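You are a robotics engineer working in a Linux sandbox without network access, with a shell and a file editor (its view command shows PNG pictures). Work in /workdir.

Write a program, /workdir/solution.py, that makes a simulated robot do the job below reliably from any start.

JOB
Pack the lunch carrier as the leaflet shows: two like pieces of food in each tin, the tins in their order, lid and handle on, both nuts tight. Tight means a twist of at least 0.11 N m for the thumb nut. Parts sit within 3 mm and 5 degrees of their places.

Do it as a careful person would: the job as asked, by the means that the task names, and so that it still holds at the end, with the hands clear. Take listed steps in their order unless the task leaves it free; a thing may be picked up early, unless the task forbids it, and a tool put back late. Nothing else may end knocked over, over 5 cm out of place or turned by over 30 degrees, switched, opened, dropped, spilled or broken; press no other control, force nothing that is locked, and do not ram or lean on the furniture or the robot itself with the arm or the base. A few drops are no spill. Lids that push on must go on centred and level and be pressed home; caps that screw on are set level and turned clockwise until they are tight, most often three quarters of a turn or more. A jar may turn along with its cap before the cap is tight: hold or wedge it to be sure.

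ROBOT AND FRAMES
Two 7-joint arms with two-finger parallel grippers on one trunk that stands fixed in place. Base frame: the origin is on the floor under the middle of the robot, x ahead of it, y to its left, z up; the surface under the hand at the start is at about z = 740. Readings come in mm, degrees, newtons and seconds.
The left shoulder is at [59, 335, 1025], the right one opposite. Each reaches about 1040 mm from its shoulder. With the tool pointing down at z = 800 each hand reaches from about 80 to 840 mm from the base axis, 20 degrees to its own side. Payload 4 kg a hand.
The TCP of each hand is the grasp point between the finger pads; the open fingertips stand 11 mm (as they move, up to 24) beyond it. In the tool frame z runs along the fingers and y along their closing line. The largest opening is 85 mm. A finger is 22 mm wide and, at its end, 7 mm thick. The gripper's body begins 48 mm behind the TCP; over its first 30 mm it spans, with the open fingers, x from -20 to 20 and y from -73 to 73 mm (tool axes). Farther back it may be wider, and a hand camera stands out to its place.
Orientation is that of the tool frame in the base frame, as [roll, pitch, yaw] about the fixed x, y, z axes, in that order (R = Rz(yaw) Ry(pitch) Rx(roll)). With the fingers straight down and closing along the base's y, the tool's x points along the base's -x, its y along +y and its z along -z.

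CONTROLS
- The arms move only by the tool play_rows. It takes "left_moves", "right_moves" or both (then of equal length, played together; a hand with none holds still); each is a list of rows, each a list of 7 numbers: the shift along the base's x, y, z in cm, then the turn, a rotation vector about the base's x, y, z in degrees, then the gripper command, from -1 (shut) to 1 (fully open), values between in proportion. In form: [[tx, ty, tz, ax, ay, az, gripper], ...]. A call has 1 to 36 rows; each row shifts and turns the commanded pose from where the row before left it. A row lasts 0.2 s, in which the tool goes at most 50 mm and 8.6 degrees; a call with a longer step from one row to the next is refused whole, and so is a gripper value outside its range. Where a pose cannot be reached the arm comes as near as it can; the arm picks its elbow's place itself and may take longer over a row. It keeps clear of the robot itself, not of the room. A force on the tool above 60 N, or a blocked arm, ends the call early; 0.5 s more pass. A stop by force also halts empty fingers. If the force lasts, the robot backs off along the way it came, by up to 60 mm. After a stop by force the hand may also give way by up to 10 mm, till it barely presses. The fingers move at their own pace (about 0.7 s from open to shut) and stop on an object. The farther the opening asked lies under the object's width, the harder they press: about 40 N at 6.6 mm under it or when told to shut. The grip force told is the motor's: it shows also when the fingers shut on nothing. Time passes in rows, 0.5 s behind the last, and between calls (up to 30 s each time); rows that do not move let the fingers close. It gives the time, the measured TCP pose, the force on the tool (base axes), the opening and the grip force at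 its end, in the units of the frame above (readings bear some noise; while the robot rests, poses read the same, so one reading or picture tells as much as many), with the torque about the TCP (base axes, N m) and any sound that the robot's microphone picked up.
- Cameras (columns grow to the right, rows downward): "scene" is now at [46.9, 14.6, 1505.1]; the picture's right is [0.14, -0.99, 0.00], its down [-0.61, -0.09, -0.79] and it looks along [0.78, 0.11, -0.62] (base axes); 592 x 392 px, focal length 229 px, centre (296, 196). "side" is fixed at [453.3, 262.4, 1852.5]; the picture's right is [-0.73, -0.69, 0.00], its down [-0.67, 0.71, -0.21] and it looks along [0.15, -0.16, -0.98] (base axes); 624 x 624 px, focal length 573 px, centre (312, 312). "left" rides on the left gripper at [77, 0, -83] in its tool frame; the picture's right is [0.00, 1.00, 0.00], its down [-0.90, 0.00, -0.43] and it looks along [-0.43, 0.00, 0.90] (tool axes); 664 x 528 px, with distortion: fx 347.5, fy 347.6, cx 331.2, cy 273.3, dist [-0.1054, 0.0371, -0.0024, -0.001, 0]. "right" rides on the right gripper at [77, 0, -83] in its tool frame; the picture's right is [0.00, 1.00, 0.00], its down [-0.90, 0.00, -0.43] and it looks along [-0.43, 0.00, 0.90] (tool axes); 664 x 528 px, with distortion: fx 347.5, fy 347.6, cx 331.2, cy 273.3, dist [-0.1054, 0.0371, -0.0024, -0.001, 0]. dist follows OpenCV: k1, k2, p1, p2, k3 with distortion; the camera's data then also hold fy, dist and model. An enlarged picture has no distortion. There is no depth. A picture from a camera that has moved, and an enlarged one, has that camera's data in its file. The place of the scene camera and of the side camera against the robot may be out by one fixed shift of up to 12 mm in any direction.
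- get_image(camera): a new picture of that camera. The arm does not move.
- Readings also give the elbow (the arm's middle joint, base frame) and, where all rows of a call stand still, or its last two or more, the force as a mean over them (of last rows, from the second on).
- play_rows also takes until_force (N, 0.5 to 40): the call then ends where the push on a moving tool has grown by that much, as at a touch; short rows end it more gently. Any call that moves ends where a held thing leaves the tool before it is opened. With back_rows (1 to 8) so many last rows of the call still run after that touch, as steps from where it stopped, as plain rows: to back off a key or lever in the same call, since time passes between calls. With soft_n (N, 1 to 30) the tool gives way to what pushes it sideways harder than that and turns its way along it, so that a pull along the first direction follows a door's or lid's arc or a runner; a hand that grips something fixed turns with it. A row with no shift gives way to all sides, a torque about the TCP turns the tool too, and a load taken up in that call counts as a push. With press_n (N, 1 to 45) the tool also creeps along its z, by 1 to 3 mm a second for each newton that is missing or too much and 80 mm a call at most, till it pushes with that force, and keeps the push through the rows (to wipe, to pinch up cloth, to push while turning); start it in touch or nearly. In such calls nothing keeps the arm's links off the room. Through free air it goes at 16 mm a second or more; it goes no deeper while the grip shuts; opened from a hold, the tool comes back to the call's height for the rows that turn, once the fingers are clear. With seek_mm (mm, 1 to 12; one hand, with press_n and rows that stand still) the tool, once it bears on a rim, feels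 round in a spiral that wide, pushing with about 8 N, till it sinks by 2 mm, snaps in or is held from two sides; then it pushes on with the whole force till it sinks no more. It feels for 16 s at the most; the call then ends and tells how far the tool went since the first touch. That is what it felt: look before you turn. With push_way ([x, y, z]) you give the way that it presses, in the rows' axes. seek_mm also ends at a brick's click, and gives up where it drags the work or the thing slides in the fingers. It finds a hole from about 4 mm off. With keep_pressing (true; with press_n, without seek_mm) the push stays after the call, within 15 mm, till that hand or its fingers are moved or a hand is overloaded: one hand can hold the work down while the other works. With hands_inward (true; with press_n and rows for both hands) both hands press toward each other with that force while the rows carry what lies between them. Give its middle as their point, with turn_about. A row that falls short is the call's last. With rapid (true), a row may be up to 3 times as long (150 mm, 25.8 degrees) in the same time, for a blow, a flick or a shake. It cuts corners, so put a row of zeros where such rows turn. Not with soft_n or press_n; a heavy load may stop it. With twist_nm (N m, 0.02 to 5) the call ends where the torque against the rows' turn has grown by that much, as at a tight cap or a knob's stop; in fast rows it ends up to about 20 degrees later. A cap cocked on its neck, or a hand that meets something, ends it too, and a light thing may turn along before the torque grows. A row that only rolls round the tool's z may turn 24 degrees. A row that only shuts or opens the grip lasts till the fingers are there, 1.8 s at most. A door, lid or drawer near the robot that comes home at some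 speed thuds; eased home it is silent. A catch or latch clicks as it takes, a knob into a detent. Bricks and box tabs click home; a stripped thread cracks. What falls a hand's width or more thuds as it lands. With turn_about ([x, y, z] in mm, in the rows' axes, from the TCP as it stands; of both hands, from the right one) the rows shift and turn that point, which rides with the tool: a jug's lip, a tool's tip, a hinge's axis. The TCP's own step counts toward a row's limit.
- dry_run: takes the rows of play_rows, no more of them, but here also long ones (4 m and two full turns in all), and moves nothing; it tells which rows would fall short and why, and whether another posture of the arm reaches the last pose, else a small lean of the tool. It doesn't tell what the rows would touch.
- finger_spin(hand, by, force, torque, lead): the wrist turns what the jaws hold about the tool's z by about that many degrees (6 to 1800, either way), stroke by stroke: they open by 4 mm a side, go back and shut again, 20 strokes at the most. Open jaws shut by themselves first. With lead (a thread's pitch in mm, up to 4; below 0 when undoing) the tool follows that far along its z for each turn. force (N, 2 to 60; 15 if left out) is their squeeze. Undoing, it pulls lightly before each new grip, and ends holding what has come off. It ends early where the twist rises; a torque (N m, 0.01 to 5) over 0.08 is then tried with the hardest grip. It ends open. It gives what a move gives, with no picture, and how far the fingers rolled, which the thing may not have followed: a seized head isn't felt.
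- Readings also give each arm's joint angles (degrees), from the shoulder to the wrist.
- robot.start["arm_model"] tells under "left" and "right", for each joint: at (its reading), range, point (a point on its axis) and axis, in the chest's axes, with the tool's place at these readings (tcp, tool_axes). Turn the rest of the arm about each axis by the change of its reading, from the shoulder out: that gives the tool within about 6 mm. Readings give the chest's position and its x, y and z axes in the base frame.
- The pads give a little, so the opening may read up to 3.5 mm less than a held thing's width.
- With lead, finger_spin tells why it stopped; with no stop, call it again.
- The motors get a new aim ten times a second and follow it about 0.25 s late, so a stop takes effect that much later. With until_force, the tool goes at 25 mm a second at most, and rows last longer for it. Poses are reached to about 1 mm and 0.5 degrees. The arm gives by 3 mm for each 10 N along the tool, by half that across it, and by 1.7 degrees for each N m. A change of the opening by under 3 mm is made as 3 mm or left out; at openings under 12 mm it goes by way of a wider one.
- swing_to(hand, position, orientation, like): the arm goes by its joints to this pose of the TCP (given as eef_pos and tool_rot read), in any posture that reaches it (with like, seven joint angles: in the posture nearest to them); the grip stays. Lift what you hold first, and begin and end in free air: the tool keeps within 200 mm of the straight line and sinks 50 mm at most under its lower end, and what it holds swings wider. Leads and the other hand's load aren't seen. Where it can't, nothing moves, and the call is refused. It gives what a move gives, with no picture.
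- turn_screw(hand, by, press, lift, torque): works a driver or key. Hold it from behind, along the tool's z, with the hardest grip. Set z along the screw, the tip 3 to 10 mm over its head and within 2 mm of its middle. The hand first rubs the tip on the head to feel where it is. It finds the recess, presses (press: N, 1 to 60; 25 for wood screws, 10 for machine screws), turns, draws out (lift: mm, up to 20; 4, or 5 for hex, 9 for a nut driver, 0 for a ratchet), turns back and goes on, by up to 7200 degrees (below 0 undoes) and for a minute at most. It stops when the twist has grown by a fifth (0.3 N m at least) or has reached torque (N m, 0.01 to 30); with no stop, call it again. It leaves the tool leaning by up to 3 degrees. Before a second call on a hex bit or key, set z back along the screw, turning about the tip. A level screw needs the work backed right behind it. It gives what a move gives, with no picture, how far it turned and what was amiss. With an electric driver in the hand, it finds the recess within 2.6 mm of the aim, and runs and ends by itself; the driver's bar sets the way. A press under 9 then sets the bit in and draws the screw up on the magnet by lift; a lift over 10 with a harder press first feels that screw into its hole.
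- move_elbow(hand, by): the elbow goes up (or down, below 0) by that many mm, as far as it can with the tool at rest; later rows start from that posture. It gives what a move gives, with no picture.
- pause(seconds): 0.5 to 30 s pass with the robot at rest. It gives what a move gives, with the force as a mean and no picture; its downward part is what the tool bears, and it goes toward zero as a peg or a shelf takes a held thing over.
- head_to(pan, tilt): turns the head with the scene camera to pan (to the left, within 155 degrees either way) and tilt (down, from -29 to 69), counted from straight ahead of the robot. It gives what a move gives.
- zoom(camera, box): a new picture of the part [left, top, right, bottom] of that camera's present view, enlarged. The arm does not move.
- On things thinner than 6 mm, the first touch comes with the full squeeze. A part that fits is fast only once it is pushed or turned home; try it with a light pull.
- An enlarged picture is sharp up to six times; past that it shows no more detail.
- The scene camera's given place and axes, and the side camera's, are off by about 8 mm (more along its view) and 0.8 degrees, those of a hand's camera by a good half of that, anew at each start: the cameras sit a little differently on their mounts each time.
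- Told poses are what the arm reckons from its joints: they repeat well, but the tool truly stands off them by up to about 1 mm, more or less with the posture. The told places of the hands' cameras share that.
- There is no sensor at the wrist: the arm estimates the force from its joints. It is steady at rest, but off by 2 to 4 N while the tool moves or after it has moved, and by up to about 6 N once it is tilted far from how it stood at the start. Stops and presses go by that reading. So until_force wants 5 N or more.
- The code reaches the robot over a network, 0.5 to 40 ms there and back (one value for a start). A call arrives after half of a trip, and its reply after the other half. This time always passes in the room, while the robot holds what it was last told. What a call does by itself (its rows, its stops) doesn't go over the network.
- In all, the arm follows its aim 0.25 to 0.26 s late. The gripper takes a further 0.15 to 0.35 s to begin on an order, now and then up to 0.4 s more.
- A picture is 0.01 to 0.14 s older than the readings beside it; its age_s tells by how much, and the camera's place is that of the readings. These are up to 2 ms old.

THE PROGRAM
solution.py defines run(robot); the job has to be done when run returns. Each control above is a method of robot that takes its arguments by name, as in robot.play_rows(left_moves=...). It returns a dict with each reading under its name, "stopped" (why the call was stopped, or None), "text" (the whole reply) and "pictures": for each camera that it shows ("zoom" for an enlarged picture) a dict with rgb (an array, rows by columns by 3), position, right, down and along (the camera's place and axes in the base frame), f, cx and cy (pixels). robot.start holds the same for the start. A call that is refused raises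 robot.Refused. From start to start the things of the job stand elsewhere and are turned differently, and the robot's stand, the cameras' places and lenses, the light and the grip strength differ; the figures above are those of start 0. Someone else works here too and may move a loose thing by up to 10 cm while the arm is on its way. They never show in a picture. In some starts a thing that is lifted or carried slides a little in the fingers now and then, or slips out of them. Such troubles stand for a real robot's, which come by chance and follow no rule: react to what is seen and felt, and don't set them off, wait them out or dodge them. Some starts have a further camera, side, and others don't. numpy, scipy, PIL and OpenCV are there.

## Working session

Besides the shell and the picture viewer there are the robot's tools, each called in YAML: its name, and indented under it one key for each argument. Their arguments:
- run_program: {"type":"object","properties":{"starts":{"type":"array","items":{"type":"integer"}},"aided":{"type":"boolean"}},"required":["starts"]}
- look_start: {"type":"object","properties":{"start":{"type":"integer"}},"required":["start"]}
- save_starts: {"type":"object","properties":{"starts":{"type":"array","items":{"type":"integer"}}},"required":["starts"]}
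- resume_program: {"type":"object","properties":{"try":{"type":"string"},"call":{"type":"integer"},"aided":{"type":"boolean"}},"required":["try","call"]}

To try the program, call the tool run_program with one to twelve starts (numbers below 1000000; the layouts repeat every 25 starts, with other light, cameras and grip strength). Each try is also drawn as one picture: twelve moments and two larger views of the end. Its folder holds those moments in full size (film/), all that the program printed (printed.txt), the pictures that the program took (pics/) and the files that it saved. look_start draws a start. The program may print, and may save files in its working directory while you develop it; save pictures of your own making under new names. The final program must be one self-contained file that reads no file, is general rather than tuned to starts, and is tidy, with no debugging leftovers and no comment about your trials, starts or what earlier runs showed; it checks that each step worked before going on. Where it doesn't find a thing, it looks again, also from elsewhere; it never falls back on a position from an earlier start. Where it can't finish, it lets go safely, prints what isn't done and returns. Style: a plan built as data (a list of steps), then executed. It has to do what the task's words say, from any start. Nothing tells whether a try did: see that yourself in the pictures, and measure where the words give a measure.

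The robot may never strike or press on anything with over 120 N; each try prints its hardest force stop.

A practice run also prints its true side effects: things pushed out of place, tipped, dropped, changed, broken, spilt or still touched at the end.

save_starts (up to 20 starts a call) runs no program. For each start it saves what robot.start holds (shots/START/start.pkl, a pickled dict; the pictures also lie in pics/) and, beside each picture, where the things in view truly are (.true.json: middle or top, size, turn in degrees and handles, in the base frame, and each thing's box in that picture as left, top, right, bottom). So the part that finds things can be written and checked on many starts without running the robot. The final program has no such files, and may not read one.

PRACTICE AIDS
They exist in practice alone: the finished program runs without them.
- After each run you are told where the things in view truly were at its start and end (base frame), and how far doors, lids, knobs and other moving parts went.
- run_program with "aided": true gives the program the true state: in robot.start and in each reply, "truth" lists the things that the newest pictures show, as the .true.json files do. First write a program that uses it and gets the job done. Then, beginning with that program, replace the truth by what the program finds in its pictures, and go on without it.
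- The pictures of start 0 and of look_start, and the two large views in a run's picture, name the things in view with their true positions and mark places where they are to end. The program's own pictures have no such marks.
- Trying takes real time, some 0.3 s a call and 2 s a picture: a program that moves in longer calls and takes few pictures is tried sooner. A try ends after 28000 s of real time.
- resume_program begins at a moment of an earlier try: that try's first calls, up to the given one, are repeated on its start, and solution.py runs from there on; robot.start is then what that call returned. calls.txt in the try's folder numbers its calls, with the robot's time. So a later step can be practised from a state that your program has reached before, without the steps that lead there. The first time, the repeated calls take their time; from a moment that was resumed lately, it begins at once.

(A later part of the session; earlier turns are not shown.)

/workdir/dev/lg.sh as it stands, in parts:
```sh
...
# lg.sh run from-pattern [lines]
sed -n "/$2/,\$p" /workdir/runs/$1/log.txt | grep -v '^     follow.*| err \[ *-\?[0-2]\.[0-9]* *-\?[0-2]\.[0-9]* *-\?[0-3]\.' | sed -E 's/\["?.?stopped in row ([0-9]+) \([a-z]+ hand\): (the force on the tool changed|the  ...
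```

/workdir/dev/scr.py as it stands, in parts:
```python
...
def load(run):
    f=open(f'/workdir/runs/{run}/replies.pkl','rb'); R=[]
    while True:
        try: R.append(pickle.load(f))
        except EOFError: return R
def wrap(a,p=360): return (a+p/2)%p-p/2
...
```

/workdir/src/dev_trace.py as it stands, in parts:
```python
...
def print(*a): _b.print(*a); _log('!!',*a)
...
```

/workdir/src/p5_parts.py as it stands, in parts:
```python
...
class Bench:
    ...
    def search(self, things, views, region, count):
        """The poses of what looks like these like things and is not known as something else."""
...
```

run_program:
  starts: [13,14,15,16,17,18,20,21,22,24]
  aided: true

```text
start 13: the program ran to its end; ended at 1380 s after 1030 calls; force stops 0; side effects: none; picture: runs/029_start13/film.png
truly, at the start (base frame, mm): carrier frame middle [669.0, 133.0, 813.0], turned 12.0 degrees; green tin middle [534.0, 384.0, 760.0], turned -91.0 degrees; stuffed vine leaf middle [514.0, -208.0, 755.0], turned -16.0 degrees; stuffed vine leaf middle [598.0, -65.0, 755.0], turned 24.0 degrees; red tin middle [750.0, 567.0, 760.0], turned 63.0 degrees; kibbeh dome middle [528.0, -59.0, 757.0], turned -96.0 degrees; kibbeh dome middle [591.0, -140.0, 757.0], turned 64.0 degrees; yellow tin middle [783.0, 341.0, 760.0], turned -111.0 degrees; semolina biscuit middle [521.0, -133.0, 755.0], turned -56.0 degrees; semolina biscuit middle [583.0, -215.0, 755.0], turned 104.0 degrees; carrier lid middle [733.0, -37.0, 754.0], turned -88.0 degrees; carrier handle middle [878.0, -207.0, 771.0], turned 81.0 degrees; thumb nut middle [648.0, 369.0, 748.0], turned -90.0 degrees; thumb nut middle [477.0, 89.0, 748.0], turned 46.0 degrees; blue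 platter middle [556.0, -137.0, 746.0], turned -96.0 degrees
truly, at the end (base frame, mm): carrier frame middle [585.0, 114.0, 813.0], turned 65.0 degrees; green tin middle [584.0, 114.0, 767.0], turned -115.0 degrees; stuffed vine leaf middle [608.0, 99.0, 762.0], turned 1.0 degrees; stuffed vine leaf middle [557.0, 125.0, 762.0], turned 44.0 degrees; red tin middle [584.0, 114.0, 807.0], turned -115.0 degrees; kibbeh dome middle [559.0, 128.0, 804.0], turned -76.0 degrees; kibbeh dome middle [609.0, 102.0, 804.0], turned 82.0 degrees; yellow tin middle [584.0, 114.0, 847.0], turned 65.0 degrees; semolina biscuit middle [564.0, 131.0, 842.0], turned -36.0 degrees; semolina biscuit middle [610.0, 104.0, 842.0], turned 123.0 degrees; carrier lid middle [583.0, 113.0, 875.0], turned -82.0 degrees; carrier handle middle [584.0, 115.0, 902.0], turned 65.0 degrees; thumb nut middle [616.0, 182.0, 883.0], turned 140.0 degrees; thumb nut middle [553.0, 46.0, 883.0], turned 63.0 degrees; blue platter middle [556.0, -137.0, 746.0], turned -96.0 degrees
pack the vine leaf: the vine leaf does not sit right
pack the nut: the nut did not meet the rod
The lunch carrier is packed.

start 14: the program ran to its end; ended at 1316 s after 976 calls; force stops 0; side effects: none; picture: runs/029_start14/film.png
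truly, at the start (base frame, mm): carrier frame middle [711.0, 138.0, 813.0], turned -172.0 degrees; green tin middle [582.0, 386.0, 760.0], turned -180.0 degrees; stuffed vine leaf middle [553.0, -236.0, 755.0], turned -7.0 degrees; stuffed vine leaf middle [614.0, -82.0, 755.0], turned 33.0 degrees; red tin middle [819.0, 542.0, 760.0], turned -6.0 degrees; kibbeh dome middle [544.0, -86.0, 757.0], turned -87.0 degrees; kibbeh dome middle [619.0, -157.0, 757.0], turned 73.0 degrees; yellow tin middle [788.0, 356.0, 760.0], turned -96.0 degrees; semolina biscuit middle [549.0, -161.0, 755.0], turned -47.0 degrees; semolina biscuit middle [623.0, -232.0, 755.0], turned 113.0 degrees; carrier lid middle [771.0, -57.0, 754.0], turned 72.0 degrees; carrier handle middle [789.0, -266.0, 771.0], turned 65.0 degrees; thumb nut middle [584.0, 176.0, 748.0], turned 14.0 degrees; thumb nut middle [516.0, 23.0, 748.0], turned 31.0 degrees; blue platter middle [584.0, -159.0, 746.0], turned -87.0 degrees
truly, at the end (base frame, mm): carrier frame middle [616.0, 107.0, 813.0], turned -112.0 degrees; green tin middle [615.0, 107.0, 767.0], turned -112.0 degrees; stuffed vine leaf middle [643.0, 95.0, 762.0], turned 3.0 degrees; stuffed vine leaf middle [589.0, 119.0, 762.0], turned 41.0 degrees; red tin middle [616.0, 107.0, 807.0], turned 68.0 degrees; kibbeh dome middle [590.0, 119.0, 804.0], turned -65.0 degrees; kibbeh dome middle [644.0, 96.0, 804.0], turned 90.0 degrees; yellow tin middle [617.0, 107.0, 847.0], turned -113.0 degrees; semolina biscuit middle [591.0, 118.0, 842.0], turned -40.0 degrees; semolina biscuit middle [645.0, 96.0, 842.0], turned 42.0 degrees; carrier lid middle [617.0, 108.0, 875.0], turned 98.0 degrees; carrier handle middle [618.0, 107.0, 902.0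], turned 68.0 degrees; thumb nut middle [645.0, 176.0, 883.0], turned -107.0 degrees; thumb nut middle [588.0, 38.0, 883.0], turned -32.0 degrees; blue platter middle [584.0, -159.0, 746.0], turned -87.0 degrees
pack the green tin: the green tin is not in the hand
pack the vine leaf: the vine leaf does not sit right
pack the kibbeh: the kibbeh does not sit right
The lunch carrier is packed.

start 15: the program ran to its end; ended at 1193 s after 882 calls; force stops 0; side effects: none; picture: runs/029_start15/film.png
truly, at the start (base frame, mm): carrier frame middle [685.0, 150.0, 813.0], turned -90.0 degrees; green tin middle [535.0, 357.0, 760.0], turned -88.0 degrees; stuffed vine leaf middle [514.0, -161.0, 755.0], turned -17.0 degrees; stuffed vine leaf middle [601.0, -20.0, 755.0], turned 23.0 degrees; red tin middle [628.0, 585.0, 760.0], turned 78.0 degrees; kibbeh dome middle [531.0, -12.0, 757.0], turned -97.0 degrees; kibbeh dome middle [592.0, -95.0, 757.0], turned 63.0 degrees; yellow tin middle [751.0, 378.0, 760.0], turned -102.0 degrees; semolina biscuit middle [523.0, -86.0, 755.0], turned -57.0 degrees; semolina biscuit middle [584.0, -169.0, 755.0], turned 103.0 degrees; carrier lid middle [777.0, -71.0, 754.0], turned 94.0 degrees; carrier handle middle [731.0, -344.0, 771.0], turned 127.0 degrees; thumb nut middle [549.0, 161.0, 748.0], turned 15.0 degrees; thumb nut middle [814.0, 53.0, 748.0], turned 170.0 degrees; blue platter middle [557.0, -91.0, 746.0], turned -97.0 degrees
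truly, at the end (base frame, mm): carrier frame middle [589.0, 175.0, 813.0], turned -106.0 degrees; green tin middle [589.0, 174.0, 767.0], turned 74.0 degrees; stuffed vine leaf middle [618.0, 166.0, 762.0], turned 12.0 degrees; stuffed vine leaf middle [561.0, 182.0, 762.0], turned -25.0 degrees; red tin middle [589.0, 174.0, 807.0], turned -106.0 degrees; kibbeh dome middle [561.0, 182.0, 804.0], turned -67.0 degrees; kibbeh dome middle [617.0, 166.0, 804.0], turned 78.0 degrees; yellow tin middle [589.0, 174.0, 847.0], turned 74.0 degrees; semolina biscuit middle [560.0, 182.0, 842.0], turned -27.0 degrees; semolina biscuit middle [617.0, 166.0, 842.0], turned 132.0 degrees; carrier lid middle [589.0, 175.0, 875.0], turned 123.0 degrees; carrier handle middle [590.0, 175.0, 902.0], turned -106.0 degrees; thumb nut middle [609.0, 247.0, 883.0], turned -89.0 degrees; thumb nut middle [568.0, 103.0, 883.0], turned -157.0 degrees; blue platter middle [557.0, -91.0, 746.0], turned -97.0 degrees
pack the vine leaf: the vine leaf is not in the hand
pack the vine leaf: the left arm stopped in row 1 (left hand): the held thing left the tool; the commanded pose is now the measured one
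The lunch carrier is packed.

start 16: the program ran to its end; ended at 1215 s after 924 calls; force stops 0; side effects: none; picture: runs/029_start16/film.png
truly, at the start (base frame, mm): carrier frame middle [760.0, 182.0, 813.0], turned 80.0 degrees; green tin middle [593.0, 332.0, 760.0], turned -97.0 degrees; stuffed vine leaf middle [526.0, -178.0, 755.0], turned -11.0 degrees; stuffed vine leaf middle [598.0, -29.0, 755.0], turned 29.0 degrees; red tin middle [556.0, 572.0, 760.0], turned 63.0 degrees; kibbeh dome middle [528.0, -28.0, 757.0], turned -91.0 degrees; kibbeh dome middle [597.0, -104.0, 757.0], turned 69.0 degrees; yellow tin middle [794.0, 429.0, 760.0], turned -24.0 degrees; semolina biscuit middle [527.0, -103.0, 755.0], turned -51.0 degrees; semolina biscuit middle [596.0, -179.0, 755.0], turned 109.0 degrees; carrier lid middle [723.0, -100.0, 754.0], turned 177.0 degrees; carrier handle middle [594.0, -315.0, 771.0], turned 31.0 degrees; thumb nut middle [637.0, 90.0, 748.0], turned -62.0 degrees; thumb nut middle [877.0, 181.0, 748.0], turned 91.0 degrees; blue platter middle [562.0, -103.0, 746.0], turned -91.0 degrees
truly, at the end (base frame, mm): carrier frame middle [560.0, 163.0, 813.0], turned 71.0 degrees; green tin middle [559.0, 164.0, 767.0], turned 71.0 degrees; stuffed vine leaf middle [586.0, 158.0, 762.0], turned 1.0 degrees; stuffed vine leaf middle [531.0, 174.0, 762.0], turned 42.0 degrees; red tin middle [561.0, 163.0, 807.0], turned 72.0 degrees; kibbeh dome middle [526.0, 173.0, 804.0], turned -70.0 degrees; kibbeh dome middle [582.0, 156.0, 804.0], turned 81.0 degrees; yellow tin middle [561.0, 163.0, 847.0], turned -109.0 degrees; semolina biscuit middle [525.0, 160.0, 842.0], turned -41.0 degrees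; semolina biscuit middle [576.0, 137.0, 842.0], turned 134.0 degrees; carrier lid middle [562.0, 162.0, 875.0], turned -156.0 degrees; carrier handle middle [560.0, 164.0, 902.0], turned 71.0 degrees; thumb nut middle [584.0, 235.0, 883.0], turned 160.0 degrees; thumb nut middle [536.0, 92.0, 883.0], turned 153.0 degrees; blue platter middle [562.0, -103.0, 746.0], turned -91.0 degrees
tighten both nuts: the nut is not where it was
The lunch carrier is packed.

start 17: the program ran to its end; ended at 1264 s after 941 calls; force stops 0; side effects: none; picture: runs/029_start17/film.png
truly, at the start (base frame, mm): carrier frame middle [690.0, 190.0, 813.0], turned 176.0 degrees; green tin middle [611.0, 449.0, 760.0], turned -94.0 degrees; stuffed vine leaf middle [550.0, -162.0, 755.0], turned -15.0 degrees; stuffed vine leaf middle [632.0, -18.0, 755.0], turned 25.0 degrees; red tin middle [797.0, 691.0, 760.0], turned -157.0 degrees; kibbeh dome middle [562.0, -12.0, 757.0], turned -95.0 degrees; kibbeh dome middle [626.0, -93.0, 757.0], turned 65.0 degrees; yellow tin middle [825.0, 392.0, 760.0], turned -89.0 degrees; semolina biscuit middle [556.0, -87.0, 755.0], turned -55.0 degrees; semolina biscuit middle [620.0, -168.0, 755.0], turned 105.0 degrees; carrier lid middle [804.0, -8.0, 754.0], turned 9.0 degrees; carrier handle middle [675.0, -271.0, 771.0], turned 7.0 degrees; thumb nut middle [711.0, 307.0, 748.0], turned -99.0 degrees; thumb nut middle [645.0, 301.0, 748.0], turned -166.0 degrees; blue platter middle [591.0, -90.0, 746.0], turned -95.0 degrees
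truly, at the end (base frame, mm): carrier frame middle [630.0, 177.0, 813.0], turned -108.0 degrees; green tin middle [630.0, 176.0, 767.0], turned -107.0 degrees; stuffed vine leaf middle [602.0, 186.0, 762.0], turned 12.0 degrees; stuffed vine leaf middle [657.0, 167.0, 762.0], turned 53.0 degrees; red tin middle [630.0, 177.0, 807.0], turned -108.0 degrees; kibbeh dome middle [603.0, 186.0, 804.0], turned 75.0 degrees; yellow tin middle [631.0, 177.0, 847.0], turned -108.0 degrees; semolina biscuit middle [658.0, 168.0, 842.0], turned -28.0 degrees; semolina biscuit middle [602.0, 187.0, 842.0], turned 132.0 degrees; carrier lid middle [631.0, 178.0, 875.0], turned 21.0 degrees; carrier handle middle [631.0, 177.0, 902.0], turned 72.0 degrees; thumb nut middle [607.0, 105.0, 883.0], turned -62.0 degrees; thumb nut middle [653.0, 248.0, 883.0], turned 105.0 degrees; blue platter middle [591.0, -90.0, 746.0], turned -95.0 degrees
pack the kibbeh: the kibbeh does not sit right
The lunch carrier is packed.

start 18: the program ran to its end; ended at 1242 s after 942 calls; force stops 0; side effects: none; picture: runs/029_start18/film.png
truly, at the start (base frame, mm): carrier frame middle [695.0, 33.0, 813.0], turned -78.0 degrees; green tin middle [591.0, 265.0, 760.0], turned -90.0 degrees; stuffed vine leaf middle [591.0, -330.0, 755.0], turned 0.0 degrees; stuffed vine leaf middle [633.0, -170.0, 755.0], turned 40.0 degrees; red tin middle [657.0, 490.0, 760.0], turned 70.0 degrees; kibbeh dome middle [564.0, -183.0, 757.0], turned -80.0 degrees; kibbeh dome middle [646.0, -244.0, 757.0], turned 80.0 degrees; yellow tin middle [841.0, 279.0, 760.0], turned -85.0 degrees; semolina biscuit middle [577.0, -257.0, 755.0], turned -40.0 degrees; semolina biscuit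 middle [660.0, -318.0, 755.0], turned 120.0 degrees; carrier lid middle [887.0, -40.0, 754.0], turned -88.0 degrees; carrier handle middle [889.0, -325.0, 771.0], turned -25.0 degrees; thumb nut middle [538.0, 63.0, 748.0], turned 99.0 degrees; thumb nut middle [537.0, 137.0, 748.0], turned -74.0 degrees; blue platter middle [612.0, -250.0, 746.0], turned -80.0 degrees
truly, at the end (base frame, mm): carrier frame middle [633.0, 35.0, 813.0], turned -114.0 degrees; green tin middle [632.0, 34.0, 767.0], turned -114.0 degrees; stuffed vine leaf middle [659.0, 22.0, 762.0], turned 7.0 degrees; stuffed vine leaf middle [607.0, 45.0, 762.0], turned -28.0 degrees; red tin middle [633.0, 34.0, 807.0], turned 66.0 degrees; kibbeh dome middle [606.0, 47.0, 804.0], turned -80.0 degrees; kibbeh dome middle [660.0, 22.0, 804.0], turned 39.0 degrees; yellow tin middle [634.0, 35.0, 847.0], turned -114.0 degrees; semolina biscuit middle [608.0, 47.0, 842.0], turned -80.0 degrees; semolina biscuit middle [661.0, 23.0, 842.0], turned 127.0 degrees; carrier lid middle [635.0, 34.0, 875.0], turned -67.0 degrees; carrier handle middle [634.0, 35.0, 902.0], turned 67.0 degrees; thumb nut middle [664.0, 103.0, 883.0], turned 102.0 degrees; thumb nut middle [603.0, -34.0, 883.0], turned -73.0 degrees; blue platter middle [612.0, -250.0, 746.0], turned -80.0 degrees
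The lunch carrier is packed.

start 20: the program ran to its end; ended at 903 s after 688 calls; force stops 0; side effects: lc nut1 is still touched; picture: runs/029_start20/film.png
truly, at the start (base frame, mm): carrier frame middle [565.0, 177.0, 813.0], turned -153.0 degrees; green tin middle [521.0, 417.0, 760.0], turned 69.0 degrees; stuffed vine leaf middle [530.0, -227.0, 755.0], turned -7.0 degrees; stuffed vine leaf middle [590.0, -74.0, 755.0], turned 33.0 degrees; red tin middle [802.0, 617.0, 760.0], turned -29.0 degrees; kibbeh dome middle [521.0, -78.0, 757.0], turned -87.0 degrees; kibbeh dome middle [595.0, -148.0, 757.0], turned 73.0 degrees; yellow tin middle [737.0, 433.0, 760.0], turned 9.0 degrees; semolina biscuit middle [525.0, -153.0, 755.0], turned -47.0 degrees; semolina biscuit middle [599.0, -223.0, 755.0], turned 113.0 degrees; carrier lid middle [764.0, 45.0, 754.0], turned -102.0 degrees; carrier handle middle [808.0, -207.0, 771.0], turned 13.0 degrees; thumb nut middle [737.0, 227.0, 748.0], turned 30.0 degrees; thumb nut middle [707.0, 315.0, 748.0], turned -36.0 degrees; blue platter middle [560.0, -151.0, 746.0], turned -87.0 degrees
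truly, at the end (base frame, mm): carrier frame middle [558.0, 143.0, 813.0], turned -112.0 degrees; green tin middle [557.0, 142.0, 767.0], turned 68.0 degrees; stuffed vine leaf middle [584.0, 132.0, 762.0], turned 3.0 degrees; stuffed vine leaf middle [532.0, 153.0, 762.0], turned 41.0 degrees; red tin middle [558.0, 143.0, 807.0], turned 68.0 degrees; kibbeh dome middle [532.0, 153.0, 804.0], turned -79.0 degrees; kibbeh dome middle [584.0, 131.0, 804.0], turned 85.0 degrees; yellow tin middle [558.0, 144.0, 847.0], turned 67.0 degrees; semolina biscuit middle [532.0, 155.0, 842.0], turned -39.0 degrees; semolina biscuit middle [585.0, 132.0, 842.0], turned 45.0 degrees; carrier lid middle [558.0, 144.0, 875.0], turned -107.0 degrees; carrier handle middle [558.0, 143.0, 902.0], turned 67.0 degrees; thumb nut middle [586.0, 213.0, 883.0], turned 35.0 degrees; thumb nut middle [534.0, 72.0, 961.0], turned 90.0 degrees; blue platter middle [560.0, -151.0, 746.0], turned -87.0 degrees
pack the biscuit: the right arm stopped in row 4 (right hand): the held thing left the tool; the commanded pose is now the measured one
pack the nut: the left arm stopped in row 7 (left hand): the held thing left the tool; the commanded pose is now the measured one
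pack the nut: the nut does not sit right
pack the nut: the nut did not meet the rod
pack the nut: the nut did not meet the rod
pack the nut: the nut did not meet the rod
pack the nut: the nut did not meet the rod
pack the nut: the nut did not meet the rod
pack the nut: the nut did not meet the rod
Not done: pack the nut; run the second nut down; tighten both nuts; take the hands away

start 21: the program ran to its end; ended at 1164 s after 897 calls; force stops 0; side effects: none; picture: runs/029_start21/film.png
truly, at the start (base frame, mm): carrier frame middle [699.0, 155.0, 813.0], turned 5.0 degrees; green tin middle [595.0, 334.0, 760.0], turned -96.0 degrees; stuffed vine leaf middle [549.0, -234.0, 755.0], turned -12.0 degrees; stuffed vine leaf middle [624.0, -86.0, 755.0], turned 28.0 degrees; red tin middle [656.0, 607.0, 760.0], turned 76.0 degrees; kibbeh dome middle [554.0, -84.0, 757.0], turned -92.0 degrees; kibbeh dome middle [622.0, -161.0, 757.0], turned 68.0 degrees; yellow tin middle [873.0, 468.0, 760.0], turned 11.0 degrees; semolina biscuit middle [552.0, -159.0, 755.0], turned -52.0 degrees; semolina biscuit middle [619.0, -236.0, 755.0], turned 108.0 degrees; carrier lid middle [873.0, -16.0, 754.0], turned 92.0 degrees; carrier handle middle [816.0, -245.0, 771.0], turned -39.0 degrees; thumb nut middle [763.0, 291.0, 748.0], turned 132.0 degrees; thumb nut middle [829.0, 304.0, 748.0], turned -175.0 degrees; blue platter middle [587.0, -160.0, 746.0], turned -92.0 degrees
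truly, at the end (base frame, mm): carrier frame middle [596.0, 107.0, 813.0], turned 67.0 degrees; green tin middle [595.0, 107.0, 767.0], turned -113.0 degrees; stuffed vine leaf middle [622.0, 95.0, 762.0], turned -6.0 degrees; red tin middle [596.0, 107.0, 807.0], turned 67.0 degrees; kibbeh dome middle [571.0, 118.0, 804.0], turned -69.0 degrees; kibbeh dome middle [622.0, 96.0, 804.0], turned 90.0 degrees; yellow tin middle [596.0, 106.0, 847.0], turned -113.0 degrees; semolina biscuit middle [571.0, 118.0, 842.0], turned -90.0 degrees; semolina biscuit middle [623.0, 95.0, 842.0], turned 56.0 degrees; carrier lid middle [597.0, 107.0, 875.0], turned 113.0 degrees; carrier handle middle [597.0, 108.0, 902.0], turned 67.0 degrees; thumb nut middle [625.0, 176.0, 883.0], turned -21.0 degrees; thumb nut middle [566.0, 38.0, 883.0], turned -167.0 degrees; blue platter middle [587.0, -160.0, 746.0], turned -92.0 degrees
pack the vine leaf: the vine leaf does not sit right
pack the biscuit: the left arm stopped in row 4 (left hand): the held thing left the tool; the commanded pose is now the measured one
pack the nut: the left arm stopped in row 5 (left hand): the held thing left the tool; the commanded pose is now the measured one
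pack the nut: the nut did not meet the rod
The lunch carrier is packed.

start 22: the program ran to its end; ended at 1150 s after 856 calls; force stops 0; side effects: none; picture: runs/029_start22/film.png
truly, at the start (base frame, mm): carrier frame middle [758.0, 146.0, 813.0], turned -46.0 degrees; green tin middle [531.0, 307.0, 760.0], turned 84.0 degrees; stuffed vine leaf middle [510.0, -188.0, 755.0], turned -19.0 degrees; stuffed vine leaf middle [602.0, -50.0, 755.0], turned 21.0 degrees; red tin middle [750.0, 609.0, 760.0], turned 95.0 degrees; kibbeh dome middle [533.0, -40.0, 757.0], turned -99.0 degrees; kibbeh dome middle [591.0, -124.0, 757.0], turned 61.0 degrees; yellow tin middle [766.0, 377.0, 760.0], turned -1.0 degrees; semolina biscuit middle [521.0, -114.0, 755.0], turned -59.0 degrees; semolina biscuit middle [579.0, -199.0, 755.0], turned 101.0 degrees; carrier lid middle [747.0, -71.0, 754.0], turned -80.0 degrees; carrier handle middle [719.0, -257.0, 771.0], turned 79.0 degrees; thumb nut middle [582.0, 179.0, 748.0], turned 64.0 degrees; thumb nut middle [556.0, 79.0, 748.0], turned 2.0 degrees; blue platter middle [556.0, -119.0, 746.0], turned -99.0 degrees
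truly, at the end (base frame, mm): carrier frame middle [609.0, 140.0, 813.0], turned -104.0 degrees; green tin middle [608.0, 140.0, 767.0], turned -104.0 degrees; stuffed vine leaf middle [637.0, 133.0, 762.0], turned 13.0 degrees; stuffed vine leaf middle [580.0, 147.0, 762.0], turned 53.0 degrees; red tin middle [608.0, 140.0, 807.0], turned -104.0 degrees; kibbeh dome middle [580.0, 148.0, 804.0], turned -142.0 degrees; kibbeh dome middle [635.0, 134.0, 804.0], turned 97.0 degrees; yellow tin middle [609.0, 141.0, 847.0], turned -103.0 degrees; semolina biscuit middle [581.0, 148.0, 842.0], turned -26.0 degrees; semolina biscuit middle [636.0, 136.0, 842.0], turned 134.0 degrees; carrier lid middle [609.0, 141.0, 875.0], turned -48.0 degrees; carrier handle middle [609.0, 140.0, 902.0], turned 77.0 degrees; thumb nut middle [626.0, 213.0, 883.0], turned -17.0 degrees; thumb nut middle [591.0, 67.0, 883.0], turned 58.0 degrees; blue platter middle [556.0, -119.0, 746.0], turned -99.0 degrees
pack the nut: the nut did not meet the rod
The lunch carrier is packed.

start 24: the program ran to its end; ended at 1311 s after 986 calls; force stops 0; side effects: none; picture: runs/029_start24/film.png
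truly, at the start (base frame, mm): carrier frame middle [732.0, 99.0, 813.0], turned -84.0 degrees; green tin middle [641.0, 306.0, 760.0], turned -74.0 degrees; stuffed vine leaf middle [574.0, -221.0, 755.0], turned -8.0 degrees; stuffed vine leaf middle [640.0, -68.0, 755.0], turned 32.0 degrees; red tin middle [738.0, 573.0, 760.0], turned 28.0 degrees; kibbeh dome middle [570.0, -71.0, 757.0], turned -88.0 degrees; kibbeh dome middle [642.0, -143.0, 757.0], turned 72.0 degrees; yellow tin middle [810.0, 347.0, 760.0], turned -97.0 degrees; semolina biscuit middle [572.0, -146.0, 755.0], turned -48.0 degrees; semolina biscuit middle [644.0, -218.0, 755.0], turned 112.0 degrees; carrier lid middle [799.0, -108.0, 754.0], turned 29.0 degrees; carrier handle middle [877.0, -253.0, 771.0], turned -13.0 degrees; thumb nut middle [550.0, 83.0, 748.0], turned 152.0 degrees; thumb nut middle [624.0, 82.0, 748.0], turned -102.0 degrees; blue platter middle [607.0, -144.0, 746.0], turned -88.0 degrees
truly, at the end (base frame, mm): carrier frame middle [620.0, 118.0, 813.0], turned -113.0 degrees; green tin middle [619.0, 118.0, 767.0], turned -113.0 degrees; stuffed vine leaf middle [645.0, 107.0, 762.0], turned -2.0 degrees; stuffed vine leaf middle [593.0, 129.0, 762.0], turned 39.0 degrees; red tin middle [620.0, 118.0, 807.0], turned 67.0 degrees; kibbeh dome middle [593.0, 130.0, 804.0], turned -82.0 degrees; kibbeh dome middle [646.0, 107.0, 804.0], turned 87.0 degrees; yellow tin middle [620.0, 118.0, 847.0], turned -113.0 degrees; semolina biscuit middle [593.0, 130.0, 842.0], turned -42.0 degrees; semolina biscuit middle [648.0, 107.0, 842.0], turned 41.0 degrees; carrier lid middle [621.0, 119.0, 875.0], turned 50.0 degrees; carrier handle middle [621.0, 119.0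, 902.0], turned 67.0 degrees; thumb nut middle [590.0, 49.0, 883.0], turned -176.0 degrees; thumb nut middle [649.0, 187.0, 883.0], turned 171.0 degrees; blue platter middle [607.0, -144.0, 746.0], turned -88.0 degrees
pack the kibbeh: the kibbeh does not sit right
The lunch carrier is packed.
```

```bash
cd /workdir; export OMP_NUM_THREADS=1; grep -n '^==\|^!!' runs/029_start20/log.txt | tail -22 | cut -c1-110 | head -10; n=$(grep -n 'the nut does not sit right' runs/029_start20/log.txt | head -1 | cut -d: -f1); sed -n "$((n-52)),$((n+1))p" runs/029_start20/log.txt | sed -E 's/\["?.?stopped in row ([0-9]+) \([a-z]+ hand\): (the force on the tool changed|the held thing left)[^]]*\]/STOP\1/; s/\{.until_force.: ([0-9]+)\}/uf\1/; s/ Tz [-0-9.]+//; s/ j7 [-0-9.]+//; s/ +/ /g' | grep -v 'follow\|aim' | awk '!(/look/ && p) {print} {p=/look/}' | cut -c1-140
```

```text
397:== pack the lid #287 t409.0 cpu27
433:== pack the handle #311 t442.8 cpu28
471:== pack the nut #337 t476.7 cpu29
511:== run the first nut down #365 t515.4 cpu30
747:== pack the nut #546 t734.5 cpu33
763:!! pack the nut: the left arm stopped in row 7 (left hand): the held thing left the tool; the commanded po
769:== pack the nut #563 t761.5 cpu34
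857:!! pack the nut: the nut does not sit right
860:== pack the nut #624 t836.6 cpu36
885:!! pack the nut: the nut did not meet the rod
 #591 l 798.9 n7 [508.7 55.6 979.8] [179.9 -18.4 36.8] [0. 3.5 0.5] g 23.1 17.8 
 look nut_sh v1 q0.60 [513. 58.9 951. ] y-143.6 t0.3 d[ 0. -0. -0.2][-0. 0.1 0. ] | err [1.1 0.9 0. ] yaw -67.6 ttilt 177
 #593 l 801.0 n7 [523. 71.5 926.9] [-179.8 -19.1 37.2] [-0.9 1.4 0.8] g 23.1 17.7 
 look nut_sh v1 q0.67 [527.5 75.1 898.2] y-143.1 t0.4 d[ 0. 0. -0.2][-0. 0.1 -0. ] | err [1.4 1.1 0.2] yaw -68.1 ttilt 177
 #595 l 802.1 n2 [526.2 66.3 926.8] [179.6 -18.9 36.9] [0.5 1.6 0.6] g 23.1 17.6 
 #596 l 804.4 n8 [527.6 65.8 915.4] [-179.7 -18.6 37.2] [0. 2.9 3.2] g 23.1 17.5 uf7 STOP8
 #597 l 805.3 n2 [527.2 66.5 919.4] [-179.8 -18.6 37.2] [0.4 2.6 0.3] g 23.1 17.6 
 look nut_sh v1 q0.59 [531.1 69.7 889.6] y-143.1 t0.4 d[0. 0. 0.2][-0. -0.1 -0. ] | err [ 0.2 0.7 -1.4] yaw -68.1 ttilt 177
 #599 l 806.4 n2 [524.3 70. 920. ] [-179.9 -19.1 36.7] [0.1 2.5 0.9] g 23.1 17.6 
 #600 l 808.3 n7 [523.9 70.9 915.4] [-179.7 -18.6 37.2] [0.4 1.1 2.5] g 23.1 18.1 uf9 STOP7
 look nut_sh v1 q0.62 [527.8 74.1 885.6] y-143.1 t0.4 d[0.1 0. 0.2][-0. -0.1 -0. ] | err [ 0.8 0.1 -1.4] yaw -68.1 ttilt 177
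 #603 l 810.7 n8 [508.9 55.9 980.7] [179.8 -19.1 36.8] [1.5 1.4 1.4] g 23.1 17.8 
 look nut_sh v1 q0.58 [513.2 59.1 950.9] y-143.6 t0.3 d[ 0.1 -0. 0.1][ 0. -0.1 -0. ] | err [ 1.1 0.1 -1.1] yaw -67.6 ttilt 178
 #605 l 812.8 n7 [523.8 71.3 928.2] [180. -18.7 37.3] [ 1. 2.9 -0.1] g 23.1 18.1 
 look nut_sh v1 q0.70 [527.8 74.5 898.4] y-143.0 t0.2 d[ 0.1 -0. 0.2][ 0. -0.1 0. ] | err [ 0.8 0.5 -1.6] yaw -68.0 ttilt 177
 #607 l 813.9 n2 [527. 66.2 928.3] [-179.9 -18.7 37.3] [0.6 4.3 1.4] g 23.1 17.7 
 #608 l 816.6 n9 [527.2 66.3 915.4] [179.9 -19.2 36.9] [0.9 2. 3. ] g 23.1 17.7 uf7 STOP9
 #609 l 817.5 n2 [527. 66.7 919.4] [179.8 -19.2 36.9] [ 0.7 2.2 -0.4] g 23.1 17.8 
 look nut_sh v1 q0.58 [531.2 69.9 889.5] y-143.5 t0.3 d[ 0. -0. 0.1][ 0. -0.1 -0. ] | err [ 1.1 0.9 -1.5] yaw -67.5 ttilt 178
 #611 l 818.5 n2 [525.6 71.2 920.3] [-180. -18.7 37.3] [ 0.5 0.9 -0.5] g 23.1 17.5 
 #612 l 820.5 n7 [524.8 71.9 908. ] [179.7 -19.1 37.1] [2.8 2. 2.6] g 23.1 17.3 uf9 
 look nut_sh v1 q0.71 [528.9 75. 878.1] y-143.3 t0.3 d[0.1 0. 0.1][ 0. -0. -0.] | err [ 0.9 -0. -0.9] yaw -68.3 ttilt 178
 #614 l 821.9 n2 [524.4 72. 907.6] [179.7 -19.1 37.1] [0.5 1.9 1.5] g 33.5 0.0 
 #615 l 823.0 n3 [524.1 72. 952.8] [179.7 -19.1 37.1] [-0.7 2.9 0.8] g 33.5 0.0 
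 #617 l 825.2 n8 [ 484.2 42. 1007.6] [179.9 -19.1 37.1] [0.6 1.7 1.2] g 33.5 0.0 
 inspect nut_sh v2 q0.73 [529.5 75.2 880.8] y-143.4 t0.0 d[-0.6 0.1 -0. ][-0. 0. 0.] | err [0.5 1.2 5.8] yaw -65.4 ttilt 180
 inspect nut_sh v2 q0.85 [529.4 74.6 877.7] y-143.4 t0.7 d[ 0.4 0.4 -3.1][-0.1 0.7 -0. ] | err [0.4 0.6 2.7] yaw -65.4 ttilt 180
 inspect shape v2 q0.83 [557.4 143.7 739.4] y66.4 t0.0 d[ 0.6 0.3 -0.5][ 0. -0. -0.3] | err [-0.6 0.7 -0.6] yaw -0.6 ttilt 0
 #619 l 827.2 n6 [ 484.6 83.3 1007.6] [179.9 -19.1 37.1] [-0.5 1. -0.1] g 33.5 0.0 
 inspect nut_sh v3 q0.77 [528.8 75.1 880.4] y-143.4 t0.0 d[ 0.2 -0.8 -0. ][-0. -0. -0.] | err [-0.2 1.1 5.4] yaw -65.4 ttilt 180
 inspect nut_sh v3 q0.90 [528.6 74.1 875. ] y-143.4 t0.3 d[ 0.8 0.7 -5.4][-0.2 0.2 0. ] | err [-0.4 0.1 0. ] yaw -65.4 ttilt 180
 inspect shape v3 q0.82 [557.4 143.8 739.3] y66.4 t0.0 d[ 0.1 0. -0.1][ 0. -0. 0.] | err [-0.6 0.8 -0.7] yaw -0.6 ttilt 0
 #621 l 829.3 n7 [ 484.2 -1.5 1007.9] [179.9 -19.1 37.1] [0.4 2.7 1.1] g 33.5 0.1 
 inspect nut_sh v4 q0.69 [527.9 74.4 880.3] y-143.4 t0.0 d[ 0.4 -0.6 -0. ][-0. -0. 0.] | err [-1.1 0.4 5.3] yaw -65.4 ttilt 180
 inspect nut_sh v4 q0.91 [528.2 73.5 872.8] y-143.4 t0.3 d[ 0.2 0.9 -7.5][-0.3 0.1 -0. ] | err [-0.7 -0.5 -2.2] yaw -65.4 ttilt 180
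 inspect shape v4 q0.82 [557.5 143.9 739.4] y66.4 t0.0 d[0.1 0. 0.2][ 0. -0. 0.] | err [-0.5 0.9 -0.6] yaw -0.6 ttilt 0
!! pack the nut: the nut does not sit right
 #623 l 830.5 n2 [ 483.9 -0.8 1030. ] [179.8 -19.1 37.1] [0.3 1.2 0.1] g 33.5 0.2 
```

```bash
cd /workdir; export OMP_NUM_THREADS=1; cat dev/t11.py; grep '^==' runs/029_start16/log.txt | tail -8
```

```text
import sys,numpy as np
sys.path.insert(0,'dev')
from scr import load,wrap
R=load(sys.argv[1]); a,b=int(sys.argv[2]),int(sys.argv[3]); t=0; acts=''
for n,name,k,o in R:
    t=o.get('time_s',t)
    if not a<=n<=b: continue
    if name=='play_rows':
        m=k.get('left_moves') or k.get('right_moves'); sw=sum(r[5] for r in m)
        g=o['left_finger_gap']
        acts+=(f' T{g:.1f}'+('!' if o['stopped'] else '') if g<27 and abs(sw)>3 else ' c' if g<27 else ' o')
    if name=='get_image':
        T=o.get('truth') or []
        F=[t_ for t_ in T if any(w in t_['name'] for w in ('vine','kibbeh','biscuit'))]
        c=[t_ for t_ in T if 'frame' in t_['name']]
        if len(F)==6 and c:
            m=[np.mean([f['centre'][:2] for f in F if w in f['name']],0)-c[0]['centre'][:2] for w in ('vine','kibbeh','biscuit')]
            N=[(t_['yaw']) for t_ in T if 'nut' in t_['name']]
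            print(n,round(t),c[0]['centre'][:2],c[0]['yaw'],*m,N,acts); acts=''
== pack the nut #349 t489.1 cpu30
== run the first nut down #377 t527.6 cpu31
== pack the nut #574 t756.7 cpu35
== run the second nut down #602 t792.1 cpu36
== tighten both nuts #781 t993.9 cpu40
== tighten both nuts #837 t1086.3 cpu41
== take the hands away #923 t1210.9 cpu43
== end #924 t1215.0 cpu43
```

```bash
cd /workdir; export OMP_NUM_THREADS=1; python3 dev/t11.py 029_start16 370 925 | sed -E 's/\.0//g; s/ +/ /g' | awk 'NR%6==1 || $1>740' | cut -c1-130 | awk '$1<=740 || /T/' | head -40
```

```text
372 522 [560, 163] 72 [-1. 0.] [0.5 0. ] [0.5 0. ] [-116, 91] c c
389 543 [560, 163] 71 [-1. 0.] [0.5 0. ] [0.5 0. ] [164, 91] o o c T24.7 o
408 562 [560, 164] 72 [-1. -1.] [ 0.5 -0.5] [ 0.5 -0.5] [-74, 91] c T23.9 o
427 583 [560, 164] 72 [-1. -1.] [ 0.5 -0.5] [ 0. -0.5] [46, 91] c T24.3 o
447 604 [560, 164] 72 [-1. -1.] [ 0.5 -0.5] [ 0. -0.5] [164, 91] c T24.7 o
465 623 [560, 164] 72 [-1. -1.] [ 0.5 -0.5] [ 0.5 -0.5] [-71, 91] c T23.9 o
486 646 [560, 164] 72 [-1. -1.] [ 0.5 -0.5] [ 0. -0.5] [55, 91] o c T23.2 o
504 665 [560, 164] 72 [-1. -0.5] [ 0.5 -0.5] [ 0. -0.5] [174, 91] c T24.7 o
524 687 [560, 164] 72 [-1. -0.5] [ 0.5 -0.5] [ 0. -0.5] [-61, 91] c T24.7 o
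544 712 [560, 164] 72 [-1. -0.5] [ 0.5 -0.5] [ 0.5 -0.5] [64, 91] c T24.3! T23.9 o
566 745 [560, 164] 72 [-1. -0.5] [0. 0.] [0. 0.] [-170, 91] c T23.2! T23.2! T23.2 o
586 773 [560, 164] 72 [-1. -0.5] [0. 0.] [0. 0.] [109, 91] o c c c c c
602 792 [560, 164] 72 [-1. -0.5] [ 0.5 -0.5] [0. 0.] [110, 153] o
620 813 [560, 164] 72 [-1. -0.5] [ 0.5 -0.5] [0. 0.5] [107, -5] c T24.7 o
640 835 [560, 164] 72 [-1. -0.5] [ 0.5 -0.5] [0.5 0. ] [111, 115] o c T24.7 o
659 854 [560, 164] 72 [-1. -1.] [ 0.5 -0.5] [ 0. -0.5] [112, -119] o c T23.9 o
679 877 [560, 164] 72 [-1. -1.] [-5. -2.5] [-5.5 -0.5] [117, 8] o c T23.2 o
698 897 [560, 164] 72 [-1. -1.] [-7.5 -5. ] [-6. -1.] [123, 122] c T24.7 o
716 916 [560, 164] 72 [-1. -1.] [-7.5 -5.5] [-6.5 -1.5] [126, -109] c T24.7 o
735 936 [560, 164] 72 [-1. -0.5] [-7.5 -5.5] [-6.5 -1.5] [126, 15] c T23.9 o
741 943 [560, 164] 72 [-1. -0.5] [-7.5 -5.5] [-6.5 -1.5] [127, -65] c T24.7 o
747 950 [560, 164] 72 [-1. 0.] [-7. -3.5] [-6.5 -3.5] [129, -144] c T24.7 o
753 957 [560, 164] 72 [-1. 1.] [-6. 1.5] [-8. -9.] [131, 143] c T23.2 o
761 968 [560, 164] 72 [-1. 1.5] [-4.5 4.5] [ -9. -13.5] [137, 58] c T23.9! T23.6! T23.6 o
768 978 [560, 164] 72 [-1. 1.5] [-6. 2.] [ -9. -14.5] [142, -23] c T24.3! T24.3 o
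779 992 [560, 164] 72 [-1. 1.5] [-6. 0.5] [ -9.5 -15. ] [154, -97] c T24.7! T24.7! T24.7! T24.7! T24.7! o o
797 1020 [560, 164] 72 [-1. 1.5] [-6. 0.5] [ -9. -15.5] [152, -96] o c T24.7! T24.3! T23.2! o o
812 1043 [560, 163] 72 [-1. 2.5] [-6. 1.5] [ -9. -14.5] [164, -172] o o c T23.2 o
828 1070 [560, 164] 72 [-1. 1.5] [-6. 0.5] [ -9. -15.5] [162, -168] o c T23.6! T24.7 o
852 1109 [560, 163] 72 [-1. 2.5] [-6. 1.5] [ -9. -14.5] [159, -164] o o c T23.2! T23.2! T23.9! o o
868 1132 [560, 163] 71 [-1.5 3. ] [-6. 1.5] [ -9.5 -14.5] [161, 153] o c T24.7! T24.7! T24.3! o
886 1159 [560, 163] 71 [-1.5 3. ] [-6. 1.5] [ -9.5 -14.5] [161, 153] o c T23.2! T23.2! T23.2! o o
903 1182 [560, 163] 71 [-1.5 3. ] [-6. 1.5] [ -9.5 -14.5] [161, 153] o c T24.3! T24.3! T24.3! o o
921 1209 [560, 163] 71 [-1.5 3. ] [-6. 1.5] [ -9.5 -14.5] [160, 153] o c T23.2! T23.6! T23.6! o o
```

```bash
cd /workdir; export OMP_NUM_THREADS=1; cat > dev/t21.py <<'E'
import sys,re,numpy as np
sys.path.insert(0,'dev')
from scr import load,wrap
np.set_printoptions(precision=1,suppress=True,linewidth=200)
def strokes(run):
    R=load(run); L=open(f'runs/{run}/log.txt').read()
    m=re.search(r'== run the first nut down #(\d+)',L)
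    if not m: return
    a=int(m[1]); tot={}; last={}; prev=None; cur=None; tcp=None
    for n,name,k,o in R:
        if n<a: continue
        if name=='play_rows' and 'left_moves' in k:
            sw=sum(r[5] for r in k['left_moves']); g=o['left_finger_gap']
            if 20<g<27 and abs(o['left_tool_rot'][1])<5:
                cur=cur or dict(n=n,F=[],p=[],st='')
                cur['F'].append(o['left_force']); cur['p'].append(o['left_eef_pos']); cur['st']+='!' if o['stopped'] else '.'
        if name=='get_image':
            T=o.get('truth') or []; c=[t for t in T if 'frame' in t['name']]
            if not c: continue
            c=c[0]; N=[t for t in T if 'nut' in t['name'] and 880<t['centre'][2]<890 and t['tilt']<3]
            for t in N:
                key=t['centre'][1]>c['centre'][1]
                tot[key]=tot.get(key,0)-wrap(t['yaw']-last.get(key,t['yaw'])); last[key]=t['yaw']
            F={w:[t['centre'][:2] for t in T if w in t['name']] for w in('vine','kibbeh','biscuit')}
            m={w:np.mean(v,0)-c['centre'][:2] for w,v in F.items() if len(v)==2}
            if cur and N and prev is not None:
                t=min(N,key=lambda t:np.linalg.norm(np.array(t['centre'])-cur['p'][0]))
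                cr=max([np.linalg.norm(m[w]-prev[w]) for w in m if w in prev] or [0])
                yield dict(cur,creep=cr,ang=[int(v) for v in tot.values()],which=list(tot).index(t['centre'][1]>c['centre'][1]),off=np.array(cur['p'])-t['centre'],m=m)
                cur=None
            prev={**(prev or {}),**m}
if __name__=='__main__':
  for run in sys.argv[1:]:
    S=list(strokes(run))
    if not S: continue
    print(run,len(S),S[-1]['ang'],*S[-1]['m'].values())
    for s in S:
        if s['creep']>1.5: print('   ',s['n'],s['which'],s['ang'],round(s['creep'],1),s['st'],np.array(s['F'][0]),np.array(s['F'][-1]),s['off'][0],s['off'][-1])
E
python3 dev/t21.py $(cd runs; ls -d 029_* 023_start2 023_start9) | cut -c1-150
```

```text
023_start2 53 [2161, 2201] [-1.   0.5] [2.5 1. ] [1.5 0.5]
023_start9 56 [2161, 2229] [-1.  -0.5] [5. 0.] [2.5 0. ]
029_start13 63 [2195, 2203] [-2.5 -2. ] [-1.  1.] [2.  3.5]
029_start14 58 [2193, 2194] [0. 0.] [1.  0.5] [2. 0.]
029_start15 57 [2180, 2203] [ 0.5 -1. ] [ 0. -1.] [-0.5 -1. ]
029_start16 63 [2244, 2160] [-1.5  3. ] [-6.   1.5] [ -9.5 -14.5]
    669 1 [2289, 793] 2.0 .. [-0.9 -1.2  0. ] [-3.7 -0.4  3.4] [ 0.7 -0.7 20.3] [ 0.4 -0.5 20. ]
    689 1 [2283, 1028] 2.1 .. [-1.2  0.2 -0.1] [-0.1  0.5 -0.5] [ 0.5 -0.4 20.5] [ 0.5 -0.5 20.3]
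    744 1 [2275, 1737] 2.1 .. [-2.9 -1.1  2.7] [-0.4 -0.7  2.6] [ 0.7 -0.2 21.3] [ 0.9 -0.3 20.9]
    750 1 [2273, 1810] 4.7 .. [-1.1 -0.1  1.3] [-0.3 -0.7  1.1] [ 0.7 -0.5 20.7] [ 0.6 -0.5 20.4]
    756 1 [2267, 1895] 2.5 .!!. [-2.2 -0.7  0.4] [ 2.8 -1.6 -0.3] [ 0.6  0.6 20.3] [ 0.8  0.8 20.1]
    764 1 [2262, 1976] 2.9 .!. [ 0.2 -0.7  0.8] [-1.3  0.9 -0.1] [ 0.1  0.8 21.1] [ 0.4  0.8 20.9]
029_start17 59 [2206, 2180] [-0.5 -0.5] [ 0.5 -0.5] [0.  0.5]
029_start18 58 [2193, 2201] [ 0.  -1.5] [ 0.  -0.5] [1.5 0. ]
029_start20 26 [2049] [ 0.  -0.5] [ 0. -1.] [0.5 0.5]
029_start21 58 [2184, 2205] [-0.5  0. ] [0.5 0. ] [ 1.  -0.5]
029_start22 58 [2182, 2187] [-0.5  0. ] [-1.5  1. ] [-0.5  2. ]
029_start24 60 [2201, 2197] [-1.  0.] [-0.5  0.5] [0.5 0.5]
```

```bash
cd /workdir; export OMP_NUM_THREADS=1; F='s/\["?.?stopped in row ([0-9]+) \([a-z]+ hand\): (the force on the tool changed|the held thing left)[^]]*\]/STOP\1/; s/\{.until_force.: ([0-9]+)\}/uf\1/; s/ Tz [-0-9.]+//; s/ j7 [-0-9.]+//; s/ +/ /g'; for s in 13 21 22; do grep -B7 'did not meet the rod' runs/029_start$s/log.txt | sed -E "$F" | cut -c1-140 | sed -n '1p;6,7p'; done; echo; for s in 13 14 21 17 24; do grep 'inspect <lamb.* v4\|sit right' -A1 runs/029_start$s/log.txt | grep -v '^--\|^  #\|^==' | sed -E "$F" | cut -c1-130 | head -3; done; grep -B8 'green tin is not in' runs/029_start14/log.txt | sed -E "$F" | cut -c1-140;  grep -B4 'leaf is not in' runs/029_start15/log.txt | sed -E "$F" | cut -c1-140; grep -B3 'nut is not where' runs/029_start16/log.txt | sed -E "$F" | cut -c1-140
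```

```text
 #366 l 514.2 n7 [621.5 206.3 926.3] [-179.9 -22. -95.3] [-1.7 -1.7 -0.2] g 24.9 21.4 
 #368 l 515.3 n2 [616.7 206.6 925.8] [-179.9 -22. -95.3] [ 0.2 -2.2 0.5] g 24.9 20.8 
 #369 l 517.4 n8 [617.3 207.3 914.2] [-179.5 -22.6 -95.6] [-1.2 -1.2 5.1] g 24.9 21.8 uf7 
 #627 l 835.8 n7 [563. 33.4 925.7] [-179.7 -26.7 52.1] [ 1. -0.8 -1.6] g 24.8 18.7 
 #629 l 837.0 n2 [567.2 30.9 925.8] [-179.2 -27. 52.4] [ 0.4 0.1 -0.4] g 24.8 19.1 
 #630 l 839.1 n8 [567.4 31.5 912.5] [179.9 -27.3 52.4] [0.4 1.3 2.2] g 24.8 18.5 uf7 
 #565 l 768.9 n7 [587.3 66.6 926.3] [179.4 -22.1 31.2] [0.2 0.6 0.4] g 24.0 20.7 
 #567 l 770.0 n2 [590.3 60.6 926.4] [179.9 -22.3 31. ] [0.6 1.5 0.4] g 24.0 20.7 
 #568 l 772.1 n8 [589.2 60.3 914. ] [179.7 -21.8 31.1] [ 2.6 -0.1 5.1] g 24.0 20.7 uf7 

 inspect <lambd v4 q0.71 [619.2 120. 751.1] y160.3 t0.0 d[ 0. -0.1 -0. ][-0. 0. 0.] | err [-0.8 1. -0.4] yaw -28.7 ttilt 0
 inspect shape v4 q0.77 [594.4 129. 740.2] y70.2 t0.0 d[ 0.1 -0. 0.1][ 0. 0. -0.] | err [-1.6 -0. 0.2] yaw 0.2 ttilt 0
!! pack the vine leaf: the vine leaf does not sit right
 inspect <lambd v4 q0.76 [641.6 96.7 751.3] y159.1 t0.0 d[ 0.1 -0. -0. ][-0. 0. -0.] | err [-1.4 0.7 -0.2] yaw -23.9 ttilt 0
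 inspect shape v4 q0.76 [617.8 105.9 740.3] y68.4 t0.0 d[-0. 0. -0.][ 0. 0. -0.1] | err [-1.2 0.9 0.3] yaw 0.4 ttilt 0
!! pack the vine leaf: the vine leaf does not sit right
 inspect <lambd v4 q0.81 [619.3 96.8 752. ] y157.2 t0.0 d[-0. -0. -0.][ 0. 0. -0.] | err [ 0.3 -0.2 0.5] yaw -17.8 ttilt 0
 inspect shape v4 q0.77 [595.8 106.1 741. ] y66.7 t0.0 d[ 0. -0.1 0. ][ 0. 0. -0.1] | err [-0.2 0.1 1. ] yaw -0.3 ttilt 0
!! pack the vine leaf: the vine leaf does not sit right
 inspect <lambd v4 q0.81 [600.1 185.6 790.7] y163.6 t0.0 d[ 1.4 -0. 0. ][-0. -0. -0.] | err [0.1 0.6 0.2] yaw 87.6 ttilt 0
 inspect shape v4 q0.77 [630.6 176.3 739.7] y-106.5 t0.0 d[ 0. 0. -0.1][ 0. -0. 0.] | err [ 0.6 0.3 -0.3] yaw 0.5 ttilt 0
!! pack the kibbeh: the kibbeh does not sit right
 inspect <lambd v4 q0.86 [645.7 107.7 791. ] y159.9 t0.0 d[ 0.1 0. -0. ][-0. -0. 0.] | err [0.7 0.7 0.5] yaw 69.9 ttilt 0
 inspect shape v4 q0.76 [621.8 116.2 740. ] y69.7 t0.0 d[-0. 0.1 -0. ][-0. -0. 0.] | err [-0.2 0.2 0. ] yaw -0.3 ttilt 0
!! pack the kibbeh: the kibbeh does not sit right
 #30 l 62.6 n12 [580.9 445.4 775.6] [-180. 0.1 0.4] [-2.1 0.5 1.2] g 30.0 0.0 uf7 
 #31 l 64.2 n2 [581. 445.5 776.6] [180. -0.4 0.4] [-1.6 0.4 1.7] g 4.5 32.6 
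 #32 l 64.9 n1 [581. 445.5 776.6] [180. -0.4 0.4] [-1.2 0.6 0.8] g 4.5 33.4 
 #33 l 65.6 n1 [581. 445.5 776.6] [180. -0.4 0.4] [-1.9 0.5 1.2] g 4.5 33.1 
 #34 l 66.3 n1 [581. 445.5 776.6] [180. -0.4 0.4] [-0.7 0.1 0.6] g 4.5 33.6 
 #35 l 67.6 n4 [581.2 445.9 803.6] [179.7 -0.1 0.4] [-0.7 0.5 2.8] g 0.0 26.5 
 look tin_sh v1 q0.11 [580.9 386.8 767.3] y1.0 t0.3 d[-0.4 -0. -0.1][ 0.3 -0.7 0.6] | err [-0.3 -1.2 27.3] yaw -0.0 ttilt 0
 look tin_sh v1 q0.37 [574.5 386.5 762.9] y2.5 t15.7 d[-0.6 -0.2 0.4][0.4 0.4 0. ] | err [-1.1 -1.5 22.2] yaw 1.5 ttilt 0
!! pack the green tin: the green tin is not in the hand
 follow <lambd v1 q0.95 [531.8 -12.4 744. ] y0.0 t0.0 d[-0.4 -0.6 -0. ][-0. 0. 0.] | err [ 0.8 -0.4 0.5] yaw -83.0 ttilt 0
 #101 l 174.3 n9 [562.1 181. 818.3] [179.8 0. -15. ] [-0.7 -2.2 1.6] g 38.1 0.1 
 look <lambd v1 q0.06 [562. 181. 794.] y164.6 t0.1 d[-0. 0. -0.7][-0. -0. -0.] | err [-5. -0. 36.] yaw 8.6 ttilt 5
 look <lambd v1 q0.21 [562. 180.9 787.4] y164.6 t0.1 d[ 0. 0. -0.3][-0. 0. 0.] | err [-5. -0. 29.4] yaw 8.6 ttilt 5
!! pack the vine leaf: the vine leaf is not in the hand
 #834 l 1080.4 n9 [542.3 90.9 933.3] [-180. 0. 34.4] [-0.7 -1.4 2.3] g 32.7 0.1 
 gauge nut_sh v1 q0.11 [540.6 90.9 875.8] y72.4 t0.0 d[-0.3 1.7 0.2][-0. -0. 0.] | err [ 3.6 -1.1 0.8] yaw 60.4 ttilt 0
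 gauge shape v1 q0.44 [562.3 162. 740.2] y73.7 t0.0 d[ 0.2 -0.4 0.2][ 0. -0. 1.] | err [ 2.3 -2. 0.2] yaw 1.7 ttilt 0
!! tighten both nuts: the nut is not where it was
```

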